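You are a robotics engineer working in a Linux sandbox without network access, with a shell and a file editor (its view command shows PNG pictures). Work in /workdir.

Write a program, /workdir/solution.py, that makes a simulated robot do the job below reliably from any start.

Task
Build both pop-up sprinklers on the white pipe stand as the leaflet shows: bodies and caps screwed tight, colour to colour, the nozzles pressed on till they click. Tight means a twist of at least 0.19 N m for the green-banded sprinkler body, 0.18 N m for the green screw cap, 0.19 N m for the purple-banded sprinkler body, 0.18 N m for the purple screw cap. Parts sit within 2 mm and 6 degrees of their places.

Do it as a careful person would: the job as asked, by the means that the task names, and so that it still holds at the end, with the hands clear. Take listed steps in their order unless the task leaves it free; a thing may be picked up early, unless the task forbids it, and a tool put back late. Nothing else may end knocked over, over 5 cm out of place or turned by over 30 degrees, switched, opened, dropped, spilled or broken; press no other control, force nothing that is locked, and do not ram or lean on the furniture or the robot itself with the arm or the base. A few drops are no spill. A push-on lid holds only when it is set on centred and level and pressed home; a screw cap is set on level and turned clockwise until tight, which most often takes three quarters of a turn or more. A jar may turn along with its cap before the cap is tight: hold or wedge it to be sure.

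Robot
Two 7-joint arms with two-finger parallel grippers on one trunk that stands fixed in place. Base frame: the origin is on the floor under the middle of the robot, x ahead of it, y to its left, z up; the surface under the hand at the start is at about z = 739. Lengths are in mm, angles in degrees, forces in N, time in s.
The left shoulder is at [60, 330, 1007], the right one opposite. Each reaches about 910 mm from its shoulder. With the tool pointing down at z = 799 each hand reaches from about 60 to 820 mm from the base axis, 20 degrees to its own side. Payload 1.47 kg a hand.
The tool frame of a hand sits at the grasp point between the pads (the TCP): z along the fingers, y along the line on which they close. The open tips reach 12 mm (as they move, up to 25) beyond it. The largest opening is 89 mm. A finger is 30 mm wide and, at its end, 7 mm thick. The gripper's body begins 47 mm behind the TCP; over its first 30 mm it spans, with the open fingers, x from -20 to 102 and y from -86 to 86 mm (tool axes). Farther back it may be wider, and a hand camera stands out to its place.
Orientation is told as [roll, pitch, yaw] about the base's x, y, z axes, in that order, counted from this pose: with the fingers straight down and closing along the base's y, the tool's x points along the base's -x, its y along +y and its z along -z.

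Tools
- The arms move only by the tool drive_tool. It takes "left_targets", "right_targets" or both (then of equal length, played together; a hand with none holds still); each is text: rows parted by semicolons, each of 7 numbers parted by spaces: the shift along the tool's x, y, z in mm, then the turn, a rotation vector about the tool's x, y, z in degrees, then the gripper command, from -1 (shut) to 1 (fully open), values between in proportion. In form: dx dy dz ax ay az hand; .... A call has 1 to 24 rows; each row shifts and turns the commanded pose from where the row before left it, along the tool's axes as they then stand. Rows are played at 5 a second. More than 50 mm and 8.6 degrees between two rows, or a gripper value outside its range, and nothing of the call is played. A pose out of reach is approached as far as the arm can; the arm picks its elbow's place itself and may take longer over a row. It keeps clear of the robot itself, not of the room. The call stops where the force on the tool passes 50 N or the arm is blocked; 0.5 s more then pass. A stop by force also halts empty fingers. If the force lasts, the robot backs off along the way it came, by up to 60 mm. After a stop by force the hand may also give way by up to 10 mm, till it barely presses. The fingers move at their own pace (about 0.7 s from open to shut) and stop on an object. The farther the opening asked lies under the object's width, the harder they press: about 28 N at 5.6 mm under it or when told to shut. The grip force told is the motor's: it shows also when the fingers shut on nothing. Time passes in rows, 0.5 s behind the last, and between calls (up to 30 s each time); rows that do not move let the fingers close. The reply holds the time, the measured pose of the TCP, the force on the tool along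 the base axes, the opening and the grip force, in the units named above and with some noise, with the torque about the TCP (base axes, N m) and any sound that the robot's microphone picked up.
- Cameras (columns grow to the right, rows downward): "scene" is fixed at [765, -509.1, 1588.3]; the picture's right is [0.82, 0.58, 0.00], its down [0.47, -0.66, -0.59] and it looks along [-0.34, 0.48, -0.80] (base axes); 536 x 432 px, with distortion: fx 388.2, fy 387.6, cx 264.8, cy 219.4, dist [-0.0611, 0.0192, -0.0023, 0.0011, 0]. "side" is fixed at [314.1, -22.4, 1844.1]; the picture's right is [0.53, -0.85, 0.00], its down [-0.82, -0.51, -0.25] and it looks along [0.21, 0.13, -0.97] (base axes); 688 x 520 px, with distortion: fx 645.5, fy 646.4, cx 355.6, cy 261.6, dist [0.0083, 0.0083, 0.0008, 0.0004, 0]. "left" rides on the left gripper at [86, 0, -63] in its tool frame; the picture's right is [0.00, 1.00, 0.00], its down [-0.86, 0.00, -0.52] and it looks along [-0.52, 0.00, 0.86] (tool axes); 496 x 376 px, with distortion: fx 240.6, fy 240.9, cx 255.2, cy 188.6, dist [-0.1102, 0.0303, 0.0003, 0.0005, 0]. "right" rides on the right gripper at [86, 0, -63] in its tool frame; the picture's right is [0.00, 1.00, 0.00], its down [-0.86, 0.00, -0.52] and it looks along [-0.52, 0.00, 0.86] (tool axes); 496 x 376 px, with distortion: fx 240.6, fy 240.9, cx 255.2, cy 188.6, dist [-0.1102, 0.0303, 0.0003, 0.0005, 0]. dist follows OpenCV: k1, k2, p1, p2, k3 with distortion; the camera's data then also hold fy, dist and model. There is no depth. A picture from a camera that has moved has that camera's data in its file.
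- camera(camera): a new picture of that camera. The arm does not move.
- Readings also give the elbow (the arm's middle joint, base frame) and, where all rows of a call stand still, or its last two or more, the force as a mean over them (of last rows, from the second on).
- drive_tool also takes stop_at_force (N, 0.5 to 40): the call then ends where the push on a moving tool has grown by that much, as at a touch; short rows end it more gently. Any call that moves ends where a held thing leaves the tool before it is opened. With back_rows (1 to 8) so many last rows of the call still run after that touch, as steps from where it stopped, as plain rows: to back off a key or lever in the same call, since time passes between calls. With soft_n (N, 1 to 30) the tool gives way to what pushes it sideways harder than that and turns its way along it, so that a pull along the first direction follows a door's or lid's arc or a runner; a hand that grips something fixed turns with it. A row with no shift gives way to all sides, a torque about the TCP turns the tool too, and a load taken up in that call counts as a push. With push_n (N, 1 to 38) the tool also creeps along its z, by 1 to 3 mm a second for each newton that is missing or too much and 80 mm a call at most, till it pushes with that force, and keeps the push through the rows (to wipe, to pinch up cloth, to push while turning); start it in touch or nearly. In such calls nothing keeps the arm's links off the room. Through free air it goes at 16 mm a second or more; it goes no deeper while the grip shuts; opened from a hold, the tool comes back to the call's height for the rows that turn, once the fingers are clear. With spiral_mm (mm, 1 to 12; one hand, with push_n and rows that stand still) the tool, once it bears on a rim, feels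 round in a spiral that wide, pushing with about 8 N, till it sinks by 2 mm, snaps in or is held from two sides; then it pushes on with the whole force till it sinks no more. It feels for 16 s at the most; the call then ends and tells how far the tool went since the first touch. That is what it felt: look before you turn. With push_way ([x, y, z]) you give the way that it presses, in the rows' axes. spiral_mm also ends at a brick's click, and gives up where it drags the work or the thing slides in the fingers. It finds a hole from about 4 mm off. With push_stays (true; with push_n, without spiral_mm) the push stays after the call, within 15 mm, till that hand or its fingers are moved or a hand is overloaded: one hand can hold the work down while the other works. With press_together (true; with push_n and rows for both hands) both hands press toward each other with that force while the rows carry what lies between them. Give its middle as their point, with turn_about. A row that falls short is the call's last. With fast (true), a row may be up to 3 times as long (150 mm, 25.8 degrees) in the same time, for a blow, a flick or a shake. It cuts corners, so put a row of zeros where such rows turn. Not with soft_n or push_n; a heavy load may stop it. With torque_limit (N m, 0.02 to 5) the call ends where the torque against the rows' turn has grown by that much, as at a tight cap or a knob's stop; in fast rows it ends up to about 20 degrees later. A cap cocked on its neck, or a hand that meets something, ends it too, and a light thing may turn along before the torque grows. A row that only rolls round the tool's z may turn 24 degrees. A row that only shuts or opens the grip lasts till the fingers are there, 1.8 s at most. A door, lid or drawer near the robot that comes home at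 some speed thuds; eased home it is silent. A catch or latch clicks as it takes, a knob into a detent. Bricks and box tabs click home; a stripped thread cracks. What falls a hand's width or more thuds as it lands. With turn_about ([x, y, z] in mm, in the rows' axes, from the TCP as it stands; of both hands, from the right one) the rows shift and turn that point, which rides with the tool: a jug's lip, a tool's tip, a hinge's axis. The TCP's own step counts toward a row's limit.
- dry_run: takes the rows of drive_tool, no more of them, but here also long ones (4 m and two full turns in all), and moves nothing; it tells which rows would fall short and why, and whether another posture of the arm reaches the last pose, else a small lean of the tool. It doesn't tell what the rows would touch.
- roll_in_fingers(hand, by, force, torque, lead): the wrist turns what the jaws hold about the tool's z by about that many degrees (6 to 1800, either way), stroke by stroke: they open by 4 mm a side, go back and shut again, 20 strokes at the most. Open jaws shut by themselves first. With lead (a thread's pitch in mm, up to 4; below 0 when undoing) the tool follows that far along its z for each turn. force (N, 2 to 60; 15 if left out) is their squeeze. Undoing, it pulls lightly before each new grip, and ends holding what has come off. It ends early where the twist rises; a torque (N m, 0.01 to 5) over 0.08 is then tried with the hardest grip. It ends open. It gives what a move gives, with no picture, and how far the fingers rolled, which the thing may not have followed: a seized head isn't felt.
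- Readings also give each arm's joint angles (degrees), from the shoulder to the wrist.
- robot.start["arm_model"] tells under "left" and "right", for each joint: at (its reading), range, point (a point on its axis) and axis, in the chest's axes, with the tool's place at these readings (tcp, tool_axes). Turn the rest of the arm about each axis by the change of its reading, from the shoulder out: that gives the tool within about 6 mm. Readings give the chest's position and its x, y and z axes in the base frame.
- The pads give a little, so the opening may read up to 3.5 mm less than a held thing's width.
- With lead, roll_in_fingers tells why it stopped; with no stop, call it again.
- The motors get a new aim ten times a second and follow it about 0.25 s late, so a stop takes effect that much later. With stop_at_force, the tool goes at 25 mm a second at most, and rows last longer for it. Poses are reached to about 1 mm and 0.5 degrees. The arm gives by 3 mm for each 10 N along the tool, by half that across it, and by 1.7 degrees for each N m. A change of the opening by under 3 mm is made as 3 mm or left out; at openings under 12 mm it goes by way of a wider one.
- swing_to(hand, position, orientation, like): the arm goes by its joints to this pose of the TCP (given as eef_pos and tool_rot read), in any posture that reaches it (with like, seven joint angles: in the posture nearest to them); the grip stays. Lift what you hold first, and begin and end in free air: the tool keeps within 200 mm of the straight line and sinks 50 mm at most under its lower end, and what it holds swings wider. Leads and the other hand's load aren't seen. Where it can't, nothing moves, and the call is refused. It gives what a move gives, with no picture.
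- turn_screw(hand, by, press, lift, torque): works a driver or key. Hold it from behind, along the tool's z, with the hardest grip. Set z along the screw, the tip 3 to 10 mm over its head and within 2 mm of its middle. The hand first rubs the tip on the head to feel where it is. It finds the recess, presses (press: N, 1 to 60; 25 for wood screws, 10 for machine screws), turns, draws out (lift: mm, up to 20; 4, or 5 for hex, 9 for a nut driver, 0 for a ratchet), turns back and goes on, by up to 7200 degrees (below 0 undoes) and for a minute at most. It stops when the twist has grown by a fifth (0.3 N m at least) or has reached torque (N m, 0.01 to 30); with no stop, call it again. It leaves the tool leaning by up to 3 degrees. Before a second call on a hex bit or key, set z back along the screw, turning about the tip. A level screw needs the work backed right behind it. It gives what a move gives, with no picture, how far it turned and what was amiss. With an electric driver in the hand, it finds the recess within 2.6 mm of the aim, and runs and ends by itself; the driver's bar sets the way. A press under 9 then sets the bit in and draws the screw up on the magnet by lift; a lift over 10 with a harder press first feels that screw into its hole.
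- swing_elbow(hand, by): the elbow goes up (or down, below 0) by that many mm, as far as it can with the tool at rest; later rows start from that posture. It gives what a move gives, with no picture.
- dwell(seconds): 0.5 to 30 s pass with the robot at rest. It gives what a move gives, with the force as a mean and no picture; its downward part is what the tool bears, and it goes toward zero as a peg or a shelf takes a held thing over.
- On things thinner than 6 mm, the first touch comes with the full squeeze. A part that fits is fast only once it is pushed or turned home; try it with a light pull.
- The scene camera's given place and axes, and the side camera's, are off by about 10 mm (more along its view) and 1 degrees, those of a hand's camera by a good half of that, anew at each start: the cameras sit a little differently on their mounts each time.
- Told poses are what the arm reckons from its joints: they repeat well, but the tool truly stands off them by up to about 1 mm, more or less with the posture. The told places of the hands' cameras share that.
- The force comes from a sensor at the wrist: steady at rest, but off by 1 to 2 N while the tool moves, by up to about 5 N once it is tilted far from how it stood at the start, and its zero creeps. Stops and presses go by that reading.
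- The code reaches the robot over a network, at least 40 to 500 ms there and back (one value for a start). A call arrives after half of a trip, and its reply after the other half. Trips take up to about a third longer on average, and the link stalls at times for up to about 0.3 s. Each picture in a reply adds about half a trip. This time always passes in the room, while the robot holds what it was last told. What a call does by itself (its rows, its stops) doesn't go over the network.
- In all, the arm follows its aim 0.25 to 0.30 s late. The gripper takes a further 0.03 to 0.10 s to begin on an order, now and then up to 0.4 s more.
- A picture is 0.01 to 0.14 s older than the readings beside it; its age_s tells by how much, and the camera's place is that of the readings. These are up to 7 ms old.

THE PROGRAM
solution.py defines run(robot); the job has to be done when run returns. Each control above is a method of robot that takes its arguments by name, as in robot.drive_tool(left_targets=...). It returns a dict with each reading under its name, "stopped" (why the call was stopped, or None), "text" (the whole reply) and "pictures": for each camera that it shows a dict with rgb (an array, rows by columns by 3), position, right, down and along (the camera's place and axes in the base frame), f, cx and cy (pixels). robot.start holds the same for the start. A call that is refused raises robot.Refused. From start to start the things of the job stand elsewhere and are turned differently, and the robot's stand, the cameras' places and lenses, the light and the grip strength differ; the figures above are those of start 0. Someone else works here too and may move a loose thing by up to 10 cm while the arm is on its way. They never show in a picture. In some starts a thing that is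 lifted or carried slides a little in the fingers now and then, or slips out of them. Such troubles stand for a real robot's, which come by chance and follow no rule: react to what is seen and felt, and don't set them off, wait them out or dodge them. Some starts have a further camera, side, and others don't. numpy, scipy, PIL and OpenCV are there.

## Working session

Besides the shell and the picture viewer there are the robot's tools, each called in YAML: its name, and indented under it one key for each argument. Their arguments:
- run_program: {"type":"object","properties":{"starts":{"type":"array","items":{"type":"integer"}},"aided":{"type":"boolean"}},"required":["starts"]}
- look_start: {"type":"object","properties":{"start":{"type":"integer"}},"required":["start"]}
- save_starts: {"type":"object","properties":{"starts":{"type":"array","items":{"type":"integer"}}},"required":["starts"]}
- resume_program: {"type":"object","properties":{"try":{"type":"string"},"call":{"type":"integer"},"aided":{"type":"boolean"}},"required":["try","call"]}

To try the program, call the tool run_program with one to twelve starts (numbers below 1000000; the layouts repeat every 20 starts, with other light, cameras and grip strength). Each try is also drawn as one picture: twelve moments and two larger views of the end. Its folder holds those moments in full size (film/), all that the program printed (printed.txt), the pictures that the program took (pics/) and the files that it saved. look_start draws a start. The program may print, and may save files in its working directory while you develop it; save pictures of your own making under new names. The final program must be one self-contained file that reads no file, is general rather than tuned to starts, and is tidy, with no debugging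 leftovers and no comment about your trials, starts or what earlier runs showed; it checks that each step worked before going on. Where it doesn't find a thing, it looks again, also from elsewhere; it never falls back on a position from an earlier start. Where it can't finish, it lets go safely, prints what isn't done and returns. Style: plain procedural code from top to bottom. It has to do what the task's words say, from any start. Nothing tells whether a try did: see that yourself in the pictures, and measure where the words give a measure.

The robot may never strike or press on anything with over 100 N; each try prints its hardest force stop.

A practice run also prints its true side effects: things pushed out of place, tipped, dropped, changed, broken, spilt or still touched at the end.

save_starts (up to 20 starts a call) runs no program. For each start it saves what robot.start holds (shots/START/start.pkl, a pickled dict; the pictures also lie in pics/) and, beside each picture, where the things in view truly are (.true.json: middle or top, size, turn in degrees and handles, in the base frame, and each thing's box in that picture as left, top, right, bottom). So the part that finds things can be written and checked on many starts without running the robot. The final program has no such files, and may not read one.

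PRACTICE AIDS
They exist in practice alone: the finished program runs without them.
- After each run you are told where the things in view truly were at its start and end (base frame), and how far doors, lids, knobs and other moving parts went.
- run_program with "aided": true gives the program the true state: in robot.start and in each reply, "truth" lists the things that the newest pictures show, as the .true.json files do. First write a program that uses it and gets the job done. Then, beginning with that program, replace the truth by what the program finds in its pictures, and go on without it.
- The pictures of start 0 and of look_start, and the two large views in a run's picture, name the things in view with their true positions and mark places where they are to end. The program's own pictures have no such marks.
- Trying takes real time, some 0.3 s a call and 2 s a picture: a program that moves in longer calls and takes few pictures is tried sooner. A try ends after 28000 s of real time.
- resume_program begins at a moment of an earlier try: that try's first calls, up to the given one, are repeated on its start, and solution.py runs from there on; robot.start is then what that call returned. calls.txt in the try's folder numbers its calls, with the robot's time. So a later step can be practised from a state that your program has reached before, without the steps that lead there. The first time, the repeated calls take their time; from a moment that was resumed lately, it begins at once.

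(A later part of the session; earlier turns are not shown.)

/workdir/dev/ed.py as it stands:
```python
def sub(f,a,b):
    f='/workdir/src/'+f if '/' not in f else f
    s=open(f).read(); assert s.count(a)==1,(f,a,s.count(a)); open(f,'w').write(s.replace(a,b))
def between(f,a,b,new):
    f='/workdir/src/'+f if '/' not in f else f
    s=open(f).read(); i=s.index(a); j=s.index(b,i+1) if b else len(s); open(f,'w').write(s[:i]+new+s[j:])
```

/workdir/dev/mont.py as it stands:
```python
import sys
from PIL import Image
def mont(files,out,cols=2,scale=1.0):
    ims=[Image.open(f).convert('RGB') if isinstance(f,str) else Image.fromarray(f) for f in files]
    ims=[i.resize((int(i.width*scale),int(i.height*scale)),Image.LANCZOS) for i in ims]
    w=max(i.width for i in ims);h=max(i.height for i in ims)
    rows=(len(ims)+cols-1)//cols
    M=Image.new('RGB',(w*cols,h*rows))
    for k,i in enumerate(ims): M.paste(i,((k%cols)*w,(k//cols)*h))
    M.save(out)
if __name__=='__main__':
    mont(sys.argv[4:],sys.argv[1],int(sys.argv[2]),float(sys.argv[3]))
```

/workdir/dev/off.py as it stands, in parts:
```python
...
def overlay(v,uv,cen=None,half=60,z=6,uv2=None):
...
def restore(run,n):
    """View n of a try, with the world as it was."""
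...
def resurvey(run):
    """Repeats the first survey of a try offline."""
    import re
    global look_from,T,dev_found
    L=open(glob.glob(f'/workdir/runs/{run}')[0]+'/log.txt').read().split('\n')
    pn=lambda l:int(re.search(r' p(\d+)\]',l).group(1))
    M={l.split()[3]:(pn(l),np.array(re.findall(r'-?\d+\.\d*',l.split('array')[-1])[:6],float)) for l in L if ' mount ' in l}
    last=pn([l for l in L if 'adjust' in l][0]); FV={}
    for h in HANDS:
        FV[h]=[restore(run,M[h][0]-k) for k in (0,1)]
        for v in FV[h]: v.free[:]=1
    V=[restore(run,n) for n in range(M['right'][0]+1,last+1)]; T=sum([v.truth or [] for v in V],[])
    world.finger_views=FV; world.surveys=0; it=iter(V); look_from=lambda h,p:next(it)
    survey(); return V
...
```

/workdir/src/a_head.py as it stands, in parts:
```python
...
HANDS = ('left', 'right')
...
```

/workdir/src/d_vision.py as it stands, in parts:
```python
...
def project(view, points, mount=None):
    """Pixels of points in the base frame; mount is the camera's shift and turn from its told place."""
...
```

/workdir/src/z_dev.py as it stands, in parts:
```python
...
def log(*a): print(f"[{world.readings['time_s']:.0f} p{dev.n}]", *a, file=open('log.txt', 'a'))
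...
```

```bash
cd /workdir && ls runs/020_start61 | grep -v '^v[0-9]'; cat > dev/sum.py <<'E'
import sys,re,glob,numpy as np
for d in sorted(sum([glob.glob('/workdir/runs/'+a) for a in sys.argv[1:]],[])):
    L=open(d+'/log.txt').read().split('\n'); g=lambda k:[l for l in L if k in l]; num=lambda s:[float(x) for x in re.findall(r'-?\d+\.\d*',s)]
    ck=np.array([num(l.split('CHECK')[1]) for l in g('CHECK')]).reshape(-1,5)
    print(d[-12:],'tight',[l.split('tight ')[1] for l in g(' tight ')],'peck',len(g('PECK')),'held',len(g('HELD')),'slid',len(g('SLID')),'short',len(g('FELL')),'thud',len(g('thud')),'snap',len(g('snap')),
      'check',len(ck) and (ck[:,4].min(),ck[:,2].min(),ck[:,2].max()) and np.array([ck[:,4].min(),ck[:,2].min(),ck[:,2].max()]),'stand',min([num(l)[-1] for l in g('  stand [')],default=0),'tamp',[(round(num(l.split('tamp')[1])[2]),num(l.split('tamp')[1])[3]) for l in g('tamp')])
    for l in L:
        if ('>>' in l and not any(k in l for k in('as much as was asked','amount asked','heard: snap','left the tool'))) or '50 N' in l or 'STOPPED' in l or 'BAD' in l and 'holder' not in l: print('    ',l[:170])
E
python3 dev/sum.py '020*'
```

```text
calls.txt
film
film.png
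log.txt
pics
printed.txt
solution.py
steps.txt
/020_start61 tight ['0.32 3', '0.31 3', '0.35 3', '0.32 3'] peck 4 held 0 slid 2 short 0 thud 0 snap 2 check [ 1.24 -2.07  1.27] stand 1.24 tamp [(10, -0.1), (12, 1.7), (22, 0.7)]
/020_start77 tight ['0.34 3', '0.31 3', '0.32 3', '0.35 3'] peck 0 held 0 slid 1 short 0 thud 0 snap 2 check [ 1.09 -1.67  0.59] stand 1.21 tamp [(10, 0.9), (10, 0.9), (20, 0.1)]
```

run_program:
  starts: [60,65,67,68,69,70,71,74,75,78,79]
  aided: true

```text
start 60: the simulator could not run this start; take another

start 65: the simulator could not run this start; take another

start 67: the simulator could not run this start; take another

start 68: the simulator could not run this start; take another

start 69: the program ran to its end; ended at 890 s after 437 calls; force stops 0; side effects: none; picture: runs/021_start69/film.png
truly, at the start (base frame, mm): white pipe stand middle [553.0, 222.0, 770.0], turned -81.0 degrees; short riser stem middle [411.0, 402.0, 793.0], turned -17.0 degrees; short riser spring middle [282.0, 417.0, 773.0], turned 149.0 degrees; wiper seal middle [494.0, 420.0, 750.0], turned -147.0 degrees; nozzle filter middle [318.0, 258.0, 754.0], turned 71.0 degrees; tall riser stem middle [611.0, 30.0, 810.0], turned -178.0 degrees; tall riser spring middle [482.0, -223.0, 803.0], turned -70.0 degrees; wiper seal middle [655.0, -32.0, 750.0], turned -170.0 degrees; nozzle filter middle [640.0, -62.0, 754.0], turned -178.0 degrees; green-banded sprinkler body middle [513.0, 554.0, 762.0], turned 49.0 degrees; green screw cap middle [391.0, 256.0, 752.0], turned 33.0 degrees; yellow spray nozzle middle [420.0, 497.0, 752.0], turned 30.0 degrees; purple-banded sprinkler body middle [649.0, -150.0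, 762.0], turned 79.0 degrees; purple screw cap middle [761.0, -18.0, 752.0], turned 112.0 degrees; red spray nozzle middle [704.0, 161.0, 752.0], turned 5.0 degrees; wooden parts holder middle [472.0, -194.0, 762.0], turned -70.0 degrees
truly, at the end (base frame, mm): white pipe stand middle [553.0, 222.0, 770.0], turned -81.0 degrees; short riser stem middle [411.0, 402.0, 793.0], turned -17.0 degrees; short riser spring middle [282.0, 417.0, 773.0], turned 149.0 degrees; wiper seal middle [494.0, 420.0, 750.0], turned -147.0 degrees; nozzle filter middle [318.0, 258.0, 754.0], turned 71.0 degrees; tall riser stem middle [611.0, 30.0, 810.0], turned -178.0 degrees; tall riser spring middle [482.0, -223.0, 803.0], turned -70.0 degrees; wiper seal middle [655.0, -32.0, 750.0], turned -170.0 degrees; nozzle filter middle [640.0, -62.0, 754.0], turned -178.0 degrees; green-banded sprinkler body middle [555.0, 378.0, 777.0], turned -162.0 degrees; green screw cap middle [391.0, 256.0, 752.0], turned 33.0 degrees; yellow spray nozzle middle [420.0, 497.0, 752.0], turned 30.0 degrees; purple-banded sprinkler body middle [649.0, -150.0, 762.0], turned 79.0 degrees; purple screw cap middle [761.0, -18.0, 752.0], turned 112.0 degrees; red spray nozzle middle [704.0, 161.0, 752.0], turned 5.0 degrees; wooden parts holder middle [343.0, 537.0, 762.0], turned -78.0 degrees
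Trying again: the green body has left the fingers.
Stopped: the green body is nowhere to be seen. Not done: body (green), body (purple), stem (green), stem (purple), spring (green), spring (purple), seal (green), seal (purple), cap (green), cap (purple), filter (green), filter (purple), nozzle (green), nozzle (purple)

start 70: the program ran to its end; ended at 3969 s after 1967 calls; force stops 0; side effects: none; picture: runs/021_start70/film.png
truly, at the start (base frame, mm): white pipe stand middle [576.0, 135.0, 773.0], turned -84.0 degrees; short riser stem middle [625.0, 370.0, 796.0], turned -155.0 degrees; short riser spring middle [680.0, 420.0, 777.0], turned -175.0 degrees; wiper seal middle [410.0, 186.0, 754.0], turned -172.0 degrees; nozzle filter middle [516.0, 557.0, 758.0], turned 52.0 degrees; tall riser stem middle [658.0, -186.0, 814.0], turned 138.0 degrees; tall riser spring middle [457.0, -311.0, 806.0], turned -112.0 degrees; wiper seal middle [713.0, -30.0, 754.0], turned 54.0 degrees; nozzle filter middle [754.0, -116.0, 758.0], turned -154.0 degrees; green-banded sprinkler body middle [489.0, 405.0, 766.0], turned -99.0 degrees; green screw cap middle [427.0, -2.0, 756.0], turned -72.0 degrees; yellow spray nozzle middle [451.0, 145.0, 755.0], turned -179.0 degrees; purple-banded sprinkler body middle [719.0, 122.0, 766.0], turned -101.0 degrees; purple screw cap middle [594.0, -259.0, 756.0], turned -114.0 degrees; red spray nozzle middle [427.0, 301.0, 755.0], turned 70.0 degrees; wooden parts holder middle [403.0, 478.0, 766.0], turned -84.0 degrees
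truly, at the end (base frame, mm): white pipe stand middle [575.0, 136.0, 773.0], turned -84.0 degrees; short riser stem middle [554.0, 194.0, 854.0], turned -174.0 degrees; short riser spring middle [553.0, 193.0, 839.0], turned -98.0 degrees; wiper seal middle [554.0, 194.0, 876.0], turned 177.0 degrees; tall riser stem middle [565.0, 75.0, 872.0], turned 160.0 degrees; tall riser spring middle [565.0, 75.0, 856.0], turned 42.0 degrees; wiper seal middle [566.0, 75.0, 911.0], turned 63.0 degrees; nozzle filter middle [565.0, 75.0, 930.0], turned -131.0 degrees; green-banded sprinkler body middle [554.0, 194.0, 832.0], turned -178.0 degrees; green screw cap middle [554.0, 194.0, 873.0], turned 97.0 degrees; yellow spray nozzle middle [554.0, 194.0, 906.0], turned -132.0 degrees; purple-banded sprinkler body middle [566.0, 75.0, 849.0], turned -173.0 degrees; purple screw cap middle [566.0, 75.0, 908.0], turned 46.0 degrees; red spray nozzle middle [564.0, 75.0, 941.0], turned 42.0 degrees; wooden parts holder middle [402.0, 480.0, 766.0], turned -83.0 degrees
Trying again: the green body has left the fingers.
Trying again: the short spring has left the fingers.
Trying again: the short spring lies otherwise than it seemed.
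Both sprinklers are built.

start 71: the program ran to its end; ended at 3094 s after 1876 calls; force stops 0; side effects: pu tall nozzle on the floor; picture: runs/021_start71/film.png
truly, at the start (base frame, mm): white pipe stand middle [415.0, 214.0, 775.0], turned 108.0 degrees; short riser stem middle [604.0, 191.0, 798.0], turned -14.0 degrees; short riser spring middle [468.0, 548.0, 779.0], turned 105.0 degrees; wiper seal middle [644.0, 333.0, 756.0], turned -42.0 degrees; nozzle filter middle [307.0, 362.0, 760.0], turned 110.0 degrees; tall riser stem middle [393.0, -24.0, 816.0], turned 121.0 degrees; tall riser spring middle [569.0, -104.0, 808.0], turned -53.0 degrees; wiper seal middle [718.0, 71.0, 756.0], turned -53.0 degrees; nozzle filter middle [667.0, -68.0, 760.0], turned -123.0 degrees; green-banded sprinkler body middle [577.0, 499.0, 768.0], turned -85.0 degrees; green screw cap middle [468.0, 471.0, 758.0], turned -72.0 degrees; yellow spray nozzle middle [612.0, 140.0, 757.0], turned -109.0 degrees; purple-banded sprinkler body middle [700.0, -246.0, 768.0], turned 22.0 degrees; purple screw cap middle [552.0, -272.0, 758.0], turned -80.0 degrees; red spray nozzle middle [547.0, -206.0, 757.0], turned -174.0 degrees; wooden parts holder middle [328.0, 491.0, 768.0], turned -78.0 degrees
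truly, at the end (base frame, mm): white pipe stand middle [410.0, 217.0, 775.0], turned 107.0 degrees; short riser stem middle [442.0, 164.0, 857.0], turned -23.0 degrees; short riser spring middle [442.0, 165.0, 841.0], turned 46.0 degrees; wiper seal middle [406.0, 279.0, 913.0], turned -55.0 degrees; nozzle filter middle [407.0, 279.0, 933.0], turned 79.0 degrees; tall riser stem middle [406.0, 279.0, 874.0], turned 147.0 degrees; tall riser spring middle [406.0, 279.0, 858.0], turned -27.0 degrees; wiper seal middle [442.0, 164.0, 878.0], turned -49.0 degrees; nozzle filter middle [443.0, 165.0, 897.0], turned -94.0 degrees; green-banded sprinkler body middle [443.0, 164.0, 834.0], turned 158.0 degrees; green screw cap middle [443.0, 164.0, 875.0], turned 28.0 degrees; yellow spray nozzle middle [442.0, 164.0, 908.0], turned -131.0 degrees; purple-banded sprinkler body middle [407.0, 279.0, 851.0], turned -114.0 degrees; purple screw cap middle [407.0, 279.0, 910.0], turned 75.0 degrees; red spray nozzle middle [-1173.0, 501.0, 19.0], turned 50.0 degrees; wooden parts holder middle [328.0, 491.0, 768.0], turned -78.0 degrees
Trying again: the red nozzle has left the fingers.
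Stopped: the red nozzle is nowhere to be seen. Not done: nozzle (purple)

start 74: the program ran to its end; ended at 3281 s after 1836 calls; force stops 0; side effects: none; picture: runs/021_start74/film.png
truly, at the start (base frame, mm): white pipe stand middle [574.0, 239.0, 776.0], turned -83.0 degrees; short riser stem middle [711.0, 277.0, 799.0], turned 54.0 degrees; short riser spring middle [514.0, 578.0, 779.0], turned -98.0 degrees; wiper seal middle [408.0, 229.0, 756.0], turned 52.0 degrees; nozzle filter middle [563.0, 437.0, 760.0], turned -47.0 degrees; tall riser stem middle [608.0, -171.0, 816.0], turned 13.0 degrees; tall riser spring middle [489.0, -168.0, 809.0], turned -68.0 degrees; wiper seal middle [452.0, -270.0, 756.0], turned -97.0 degrees; nozzle filter middle [382.0, 84.0, 760.0], turned -33.0 degrees; green-banded sprinkler body middle [544.0, 497.0, 768.0], turned 177.0 degrees; green screw cap middle [758.0, 153.0, 758.0], turned 24.0 degrees; yellow spray nozzle middle [412.0, 397.0, 758.0], turned -139.0 degrees; purple-banded sprinkler body middle [780.0, -144.0, 768.0], turned 44.0 degrees; purple screw cap middle [616.0, 42.0, 758.0], turned 61.0 degrees; red spray nozzle middle [769.0, 70.0, 758.0], turned 9.0 degrees; wooden parts holder middle [478.0, -140.0, 768.0], turned -68.0 degrees
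truly, at the end (base frame, mm): white pipe stand middle [570.0, 237.0, 776.0], turned -84.0 degrees; short riser stem middle [549.0, 295.0, 857.0], turned 55.0 degrees; wiper seal middle [550.0, 295.0, 878.0], turned 64.0 degrees; nozzle filter middle [550.0, 295.0, 897.0], turned -63.0 degrees; tall riser stem middle [561.0, 176.0, 874.0], turned 47.0 degrees; tall riser spring middle [560.0, 176.0, 859.0], turned -15.0 degrees; wiper seal middle [562.0, 176.0, 913.0], turned -63.0 degrees; nozzle filter middle [562.0, 176.0, 933.0], turned -42.0 degrees; green-banded sprinkler body middle [549.0, 295.0, 834.0], turned -40.0 degrees; green screw cap middle [549.0, 295.0, 875.0], turned 175.0 degrees; yellow spray nozzle middle [549.0, 295.0, 908.0], turned -149.0 degrees; purple-banded sprinkler body middle [562.0, 176.0, 851.0], turned -95.0 degrees; purple screw cap middle [562.0, 176.0, 910.0], turned -160.0 degrees; red spray nozzle middle [561.0, 176.0, 943.0], turned 130.0 degrees; wooden parts holder middle [430.0, 516.0, 768.0], turned -86.0 degrees
Trying again: the tall stem does not go in.
Both sprinklers are built.

start 75: the program did not end by itself; ended at 118 s after 79 calls; force stops 0; side effects: none; picture: runs/021_start75/film.png
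truly, at the start (base frame, mm): white pipe stand middle [602.0, 141.0, 761.0], turned -99.0 degrees; short riser stem middle [780.0, 238.0, 784.0], turned -109.0 degrees; short riser spring middle [502.0, 526.0, 765.0], turned -48.0 degrees; wiper seal middle [623.0, 328.0, 742.0], turned -122.0 degrees; nozzle filter middle [556.0, 484.0, 746.0], turned -125.0 degrees; tall riser stem middle [408.0, -375.0, 802.0], turned -176.0 degrees; tall riser spring middle [346.0, -215.0, 794.0], turned -104.0 degrees; wiper seal middle [531.0, -147.0, 742.0], turned 39.0 degrees; nozzle filter middle [456.0, -147.0, 746.0], turned 37.0 degrees; green-banded sprinkler body middle [755.0, 319.0, 753.0], turned -161.0 degrees; green screw cap middle [750.0, 493.0, 744.0], turned 104.0 degrees; yellow spray nozzle middle [720.0, 417.0, 743.0], turned 27.0 degrees; purple-banded sprinkler body middle [522.0, -322.0, 753.0], turned 51.0 degrees; purple screw cap middle [747.0, -243.0, 744.0], turned -128.0 degrees; red spray nozzle middle [665.0, -128.0, 743.0], turned 97.0 degrees; wooden parts holder middle [353.0, -186.0, 754.0], turned -104.0 degrees
truly, at the end (base frame, mm): white pipe stand middle [602.0, 141.0, 761.0], turned -99.0 degrees; short riser stem middle [780.0, 238.0, 784.0], turned -109.0 degrees; short riser spring middle [502.0, 526.0, 765.0], turned -48.0 degrees; wiper seal middle [623.0, 328.0, 742.0], turned -122.0 degrees; nozzle filter middle [556.0, 484.0, 746.0], turned -125.0 degrees; tall riser stem middle [408.0, -375.0, 802.0], turned -176.0 degrees; tall riser spring middle [346.0, -215.0, 794.0], turned -104.0 degrees; wiper seal middle [531.0, -147.0, 742.0], turned 39.0 degrees; nozzle filter middle [456.0, -147.0, 746.0], turned 37.0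 degrees; green-banded sprinkler body middle [755.0, 319.0, 753.0], turned -161.0 degrees; green screw cap middle [750.0, 493.0, 744.0], turned 104.0 degrees; yellow spray nozzle middle [720.0, 417.0, 743.0], turned 27.0 degrees; purple-banded sprinkler body middle [522.0, -322.0, 753.0], turned 51.0 degrees; purple screw cap middle [747.0, -243.0, 744.0], turned -128.0 degrees; red spray nozzle middle [665.0, -128.0, 743.0], turned 97.0 degrees; wooden parts holder middle [548.0, 416.0, 754.0], turned -97.0 degrees

start 78: the program ran to its end; ended at 2900 s after 1633 calls; force stops 0; side effects: none; picture: runs/021_start78/film.png
truly, at the start (base frame, mm): white pipe stand middle [676.0, 34.0, 768.0], turned -109.0 degrees; short riser stem middle [828.0, 253.0, 791.0], turned -82.0 degrees; short riser spring middle [605.0, 271.0, 771.0], turned 141.0 degrees; wiper seal middle [765.0, 322.0, 748.0], turned -40.0 degrees; nozzle filter middle [541.0, 463.0, 752.0], turned -102.0 degrees; tall riser stem middle [450.0, -418.0, 808.0], turned -6.0 degrees; tall riser spring middle [359.0, -370.0, 801.0], turned -91.0 degrees; wiper seal middle [521.0, -267.0, 748.0], turned -32.0 degrees; nozzle filter middle [644.0, -326.0, 752.0], turned -138.0 degrees; green-banded sprinkler body middle [466.0, 217.0, 760.0], turned -139.0 degrees; green screw cap middle [502.0, 92.0, 750.0], turned -18.0 degrees; yellow spray nozzle middle [491.0, 350.0, 750.0], turned 55.0 degrees; purple-banded sprinkler body middle [420.0, -199.0, 760.0], turned -150.0 degrees; purple screw cap middle [448.0, -16.0, 750.0], turned 176.0 degrees; red spray nozzle middle [536.0, -145.0, 750.0], turned 146.0 degrees; wooden parts holder middle [548.0, 335.0, 760.0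], turned -104.0 degrees
truly, at the end (base frame, mm): white pipe stand middle [672.0, 35.0, 768.0], turned -111.0 degrees; short riser stem middle [679.0, 96.0, 849.0], turned -106.0 degrees; short riser spring middle [678.0, 95.0, 833.0], turned 111.0 degrees; wiper seal middle [680.0, 96.0, 870.0], turned -61.0 degrees; nozzle filter middle [679.0, 96.0, 889.0], turned -139.0 degrees; tall riser stem middle [635.0, -15.0, 866.0], turned 23.0 degrees; tall riser spring middle [635.0, -15.0, 851.0], turned 102.0 degrees; wiper seal middle [635.0, -15.0, 905.0], turned -20.0 degrees; nozzle filter middle [634.0, -15.0, 924.0], turned -119.0 degrees; green-banded sprinkler body middle [680.0, 96.0, 826.0], turned 14.0 degrees; green screw cap middle [680.0, 96.0, 867.0], turned 129.0 degrees; yellow spray nozzle middle [679.0, 95.0, 900.0], turned 39.0 degrees; purple-banded sprinkler body middle [636.0, -16.0, 843.0], turned 40.0 degrees; purple screw cap middle [636.0, -16.0, 902.0], turned -58.0 degrees; red spray nozzle middle [635.0, -15.0, 935.0], turned 160.0 degrees; wooden parts holder middle [360.0, -340.0, 760.0], turned -91.0 degrees
Both sprinklers are built.

start 79: the program ran to its end; ended at 3035 s after 1645 calls; force stops 0; side effects: none; picture: runs/021_start79/film.png
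truly, at the start (base frame, mm): white pipe stand middle [517.0, 112.0, 770.0], turned -106.0 degrees; short riser stem middle [644.0, 552.0, 793.0], turned -118.0 degrees; short riser spring middle [428.0, 557.0, 773.0], turned 174.0 degrees; wiper seal middle [671.0, 38.0, 750.0], turned -9.0 degrees; nozzle filter middle [588.0, 356.0, 754.0], turned 67.0 degrees; tall riser stem middle [742.0, 57.0, 810.0], turned -140.0 degrees; tall riser spring middle [384.0, -276.0, 803.0], turned -63.0 degrees; wiper seal middle [672.0, -273.0, 750.0], turned 56.0 degrees; nozzle filter middle [622.0, -226.0, 754.0], turned 118.0 degrees; green-banded sprinkler body middle [688.0, 328.0, 762.0], turned 143.0 degrees; green screw cap middle [450.0, 363.0, 752.0], turned -60.0 degrees; yellow spray nozzle middle [632.0, 481.0, 752.0], turned 137.0 degrees; purple-banded sprinkler body middle [686.0, -78.0, 762.0], turned 28.0 degrees; purple screw cap middle [534.0, -143.0, 752.0], turned 51.0 degrees; red spray nozzle middle [449.0, -55.0, 752.0], turned -68.0 degrees; wooden parts holder middle [370.0, -249.0, 762.0], turned -63.0 degrees
truly, at the end (base frame, mm): white pipe stand middle [515.0, 112.0, 770.0], turned -108.0 degrees; short riser stem middle [519.0, 174.0, 851.0], turned -169.0 degrees; short riser spring middle [520.0, 173.0, 835.0], turned 125.0 degrees; wiper seal middle [519.0, 174.0, 873.0], turned -11.0 degrees; nozzle filter middle [519.0, 173.0, 892.0], turned 38.0 degrees; tall riser stem middle [483.0, 60.0, 868.0], turned -159.0 degrees; tall riser spring middle [483.0, 60.0, 853.0], turned -32.0 degrees; wiper seal middle [483.0, 60.0, 908.0], turned 89.0 degrees; nozzle filter middle [483.0, 61.0, 926.0], turned 156.0 degrees; green-banded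 sprinkler body middle [519.0, 174.0, 828.0], turned -10.0 degrees; green screw cap middle [519.0, 174.0, 870.0], turned 45.0 degrees; yellow spray nozzle middle [519.0, 174.0, 903.0], turned 100.0 degrees; purple-banded sprinkler body middle [483.0, 59.0, 846.0], turned -139.0 degrees; purple screw cap middle [483.0, 59.0, 905.0], turned -144.0 degrees; red spray nozzle middle [483.0, 60.0, 937.0], turned -58.0 degrees; wooden parts holder middle [495.0, 497.0, 762.0], turned -99.0 degrees
Trying again: the purple body has left the fingers.
Both sprinklers are built.
```

```bash
cd /workdir; free -m; cat /sys/fs/cgroup/memory.max /sys/fs/cgroup/memory.peak /sys/fs/cgroup/memory.events 2>/dev/null; df -h /workdir | tail -1; ls runs | grep 021; ls runs/021_start75 runs/021_start60 | head -40 | tr '\n' ' '; cat runs/021_start75/printed.txt; tail -3 runs/021_start75/calls.txt; tail -3 runs/021_start75/log.txt; python3 dev/sum.py '021_start7[01489]' 021_start69
```

```text
               total        used        free      shared  buff/cache   available
Mem:            3984         372        3335          13         509        3612
Swap:              0           0           0
/dev/vda        252G  4.7G   77G   6% /
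021_start60
021_start65
021_start67
021_start68
021_start69
021_start70
021_start71
021_start74
021_start75
021_start78
021_start79
runs/021_start60: log.txt pics printed.txt solution.py v001.pkl v002.pkl v003.pkl v004.pkl v005.pkl v006.pkl v007.pkl v008.pkl v009.pkl v010.pkl v011.pkl v012.pkl v013.pkl v014.pkl v015.pkl v016.pkl  runs/021_start75: calls.txt film film.png log.txt pics printed.txt solution.py v001.pkl v002.pkl v003.pkl v004.pkl v005.pkl v006.pkl v007.pkl v008.pkl v009.pkl v010.pkl 77 116.4 s drive_tool
78 117.5 s dwell
79 117.6 s camera
[16 p2] mount left [(array([-0.45, -0.91,  1.33, -0.1 ,  0.07,  0.23]), 0.99)]
[74 p10] mount right [(array([-3.36, -3.85, 10.74,  0.16, -0.18, -0.05]), 0.96)]
[118 p16] adjust [ 0.01 -0.05  0.08 -0.03 -0.01 -0.01  0.46  0.3  -0.28  0.18 -0.2   0.09  0.29]
/021_start69 tight [] peck 0 held 0 slid 0 short 0 thud 1 snap 0 check 0 stand 0 tamp []
     [866 p81] STOPPED the green body is nowhere to be seen
/021_start70 tight ['0.31 3', '0.31 3', '0.32 3', '0.33 3'] peck 3 held 0 slid 1 short 1 thud 2 snap 2 check [ 1.08 -1.01  1.86] stand 1.21 tamp [(12, 1.7), (8, 0.9), (23, 0.3), (29, 0.5)]
     [289 p27]   >>  ['heard: thud'] {} 30.0
/021_start71 tight ['0.31 3', '0.31 3', '0.33 3', '0.36 3'] peck 0 held 0 slid 3 short 0 thud 2 snap 1 check [ 1.36 -0.96  1.49] stand 1.3 tamp [(10, -0.1), (9, 1.5)]
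     [2459 p158]   >>  ['heard: thud'] {} 0.0
     [3072 p218] STOPPED the red nozzle is nowhere to be seen
/021_start74 tight ['0.34 3', '0.31 3', '0.33 3', '0.33 3'] peck 18 held 0 slid 3 short 0 thud 0 snap 2 check [ 1.31 -0.24  1.93] stand 1.34 tamp [(9, 1.4), (11, 1.2), (24, 0.4)]
/021_start78 tight ['0.32 3', '0.32 3', '0.38 3', '0.32 3'] peck 1 held 0 slid 2 short 0 thud 0 snap 2 check [ 1.25 -0.74  1.63] stand 1.33 tamp [(8, 1.3), (8, 0.9)]
/021_start79 tight ['0.32 3', '0.31 3', '0.31 3', '0.34 3'] peck 0 held 0 slid 2 short 0 thud 0 snap 2 check [ 1.26 -2.    0.83] stand 1.28 tamp [(10, -0.5), (11, 0.7), (22, -1.0)]
```

```bash
cd /workdir && dmesg 2>/dev/null | grep -i -E 'oom|killed' | tail -3 | cut -c1-160; grep -E 'TRUTH|left the tool|PLAN' runs/021_start69/log.txt | cut -c1-140 | head; cat > /tmp/a.py <<'E'
exec(open('/workdir/dev/off.py').read())
ims=[]
for n in (22,23,26):
    v=restore('021_start69',n); u=project(v,np.array([[555,378,777.]])); ims.append(overlay(v,u,half=70,z=3))
mont(ims,'v/a.png',3,1)
E
python3 /tmp/a.py
```

```text
[126 p16] PLAN green body [541. 587. 762.] 211 ('left', (35.0, 49.177548990514964, 1), False)
[196 p21]   >> stopped in row 22 (left hand): the held thing left the tool; the commanded pose is now the measured one ['heard: thud'] {} 0.
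[204 p22]   TRUTH green-banded sprinkler body [555.0, 378.0, 777.0] -162.0 114 [736.0, 818.0]
```

View /workdir/v/a.png

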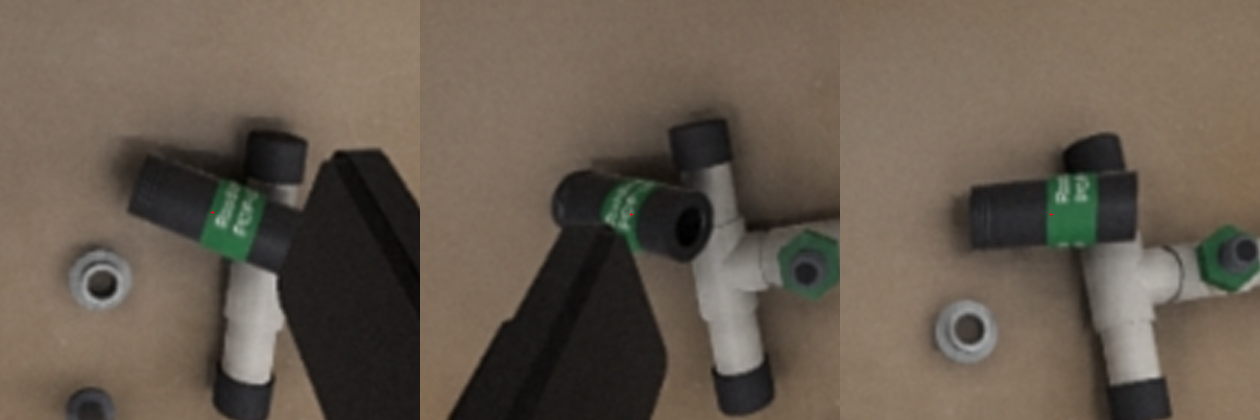

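```bash
cd /workdir && cat > /tmp/m.py <<'E'
exec(open('/workdir/dev/off.py').read())
import resource
rss=lambda:resource.getrusage(0).ru_maxrss//1024
print('base',rss())
def wrapf(n):
    f=globals()[n]
    def g(*a,**k):
        b=rss(); r=f(*a,**k)
        if rss()>b+15: print(n,rss())
        return r
    globals()[n]=g
for n in 'find_stand adjust matches table_tone'.split(): wrapf(n)
t0=time.time(); resurvey('021_start78'); print(rss(),time.time()-t0)
E
OMP_NUM_THREADS=1 python3 /tmp/m.py | cut -c1-120
```

```text
base 82Traceback (most recent call last):
  File "/tmp/m.py", line 13, in <module>
    t0=time.time(); resurvey('021_start78'); print(rss(),time.time()-t0)
                    ~~~~~~~~^^^^^^^^^^^^^^^
  File "<string>", line 94, in resurvey
  File "/workdir/src/f_survey.py", line 119, in survey
    world.tone[hand] = table_tone([view for view in views if view.hand == hand])
                       ~~~~~~~~~~^^^^^^^^^^^^^^^^^^^^^^^^^^^^^^^^^^^^^^^^^^^^^^^
  File "/tmp/m.py", line 8, in g
    b=rss(); r=f(*a,**k)
               ~^^^^^^^^
  File "/workdir/src/e_search.py", line 21, in table_tone
    return np.median(np.vstack([lookup(tones(view), project(view, points))[lookup(view.free, project(view, points)) > 0]
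                     ~~~~~~~~~^^^^^^^^^^^^^^^^^^^^^^^^^^^^^^^^^^^^^^^^^^^^^^^^^^^^^^^^^^^^^^^^^^^^^^^^^^^^^^^^^^^^^^^^^^
                                for view in views]), axis=0)
                                ^^^^^^^^^^^^^^^^^^^
    return _nx.concatenate(arrs, 0, dtype=dtype, casting=casting)
           ~~~~~~~~~~~~~~~^^^^^^^^^^^^^^^^^^^^^^^^^^^^^^^^^^^^^^^
ValueError: need at least one array to concatenate
```

```bash
cd /workdir && python3 - <<'E'
exec(open('/workdir/dev/ed.py').read())
sub('/workdir/dev/off.py',"V=[restore(run,n) for n in range(M['right'][0]+1,last+1)]; T=","V=[restore(run,n) for n in (range(M['right'][0]+1,last+1) if last-M['right'][0]>6 else [M[h][0]+k for h in HANDS for k in range(1,7)])]; T=")
E
OMP_NUM_THREADS=1 python3 /tmp/m.py | cut -c1-120
```

```text
base 82
find_stand 316
adjust [-0.05 -0.99  0.91 -0.55  0.03 -0.02 -0.46  0.17 -0.13  0.07  0.21 -0.09 -0.41]
matches 472
   survey short stem 0 [0.72 0.87 1.8  0.82] false [  0.     0.66   0.7    1.55 770.73]
   survey tall spring 0 [0.61 0.64 1.5  1.4 ] false [  0.     0.58   0.61   1.37 786.32]
adjust [ 0.06  0.07  0.02  0.02 -0.    0.05  0.13 -0.06  0.02 -0.07 -0.04  0.04  0.51]
adjust 505
table 740.4 stand [661.3  39.1 740.4] 0.29 0.61
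505 19.525977849960327
```

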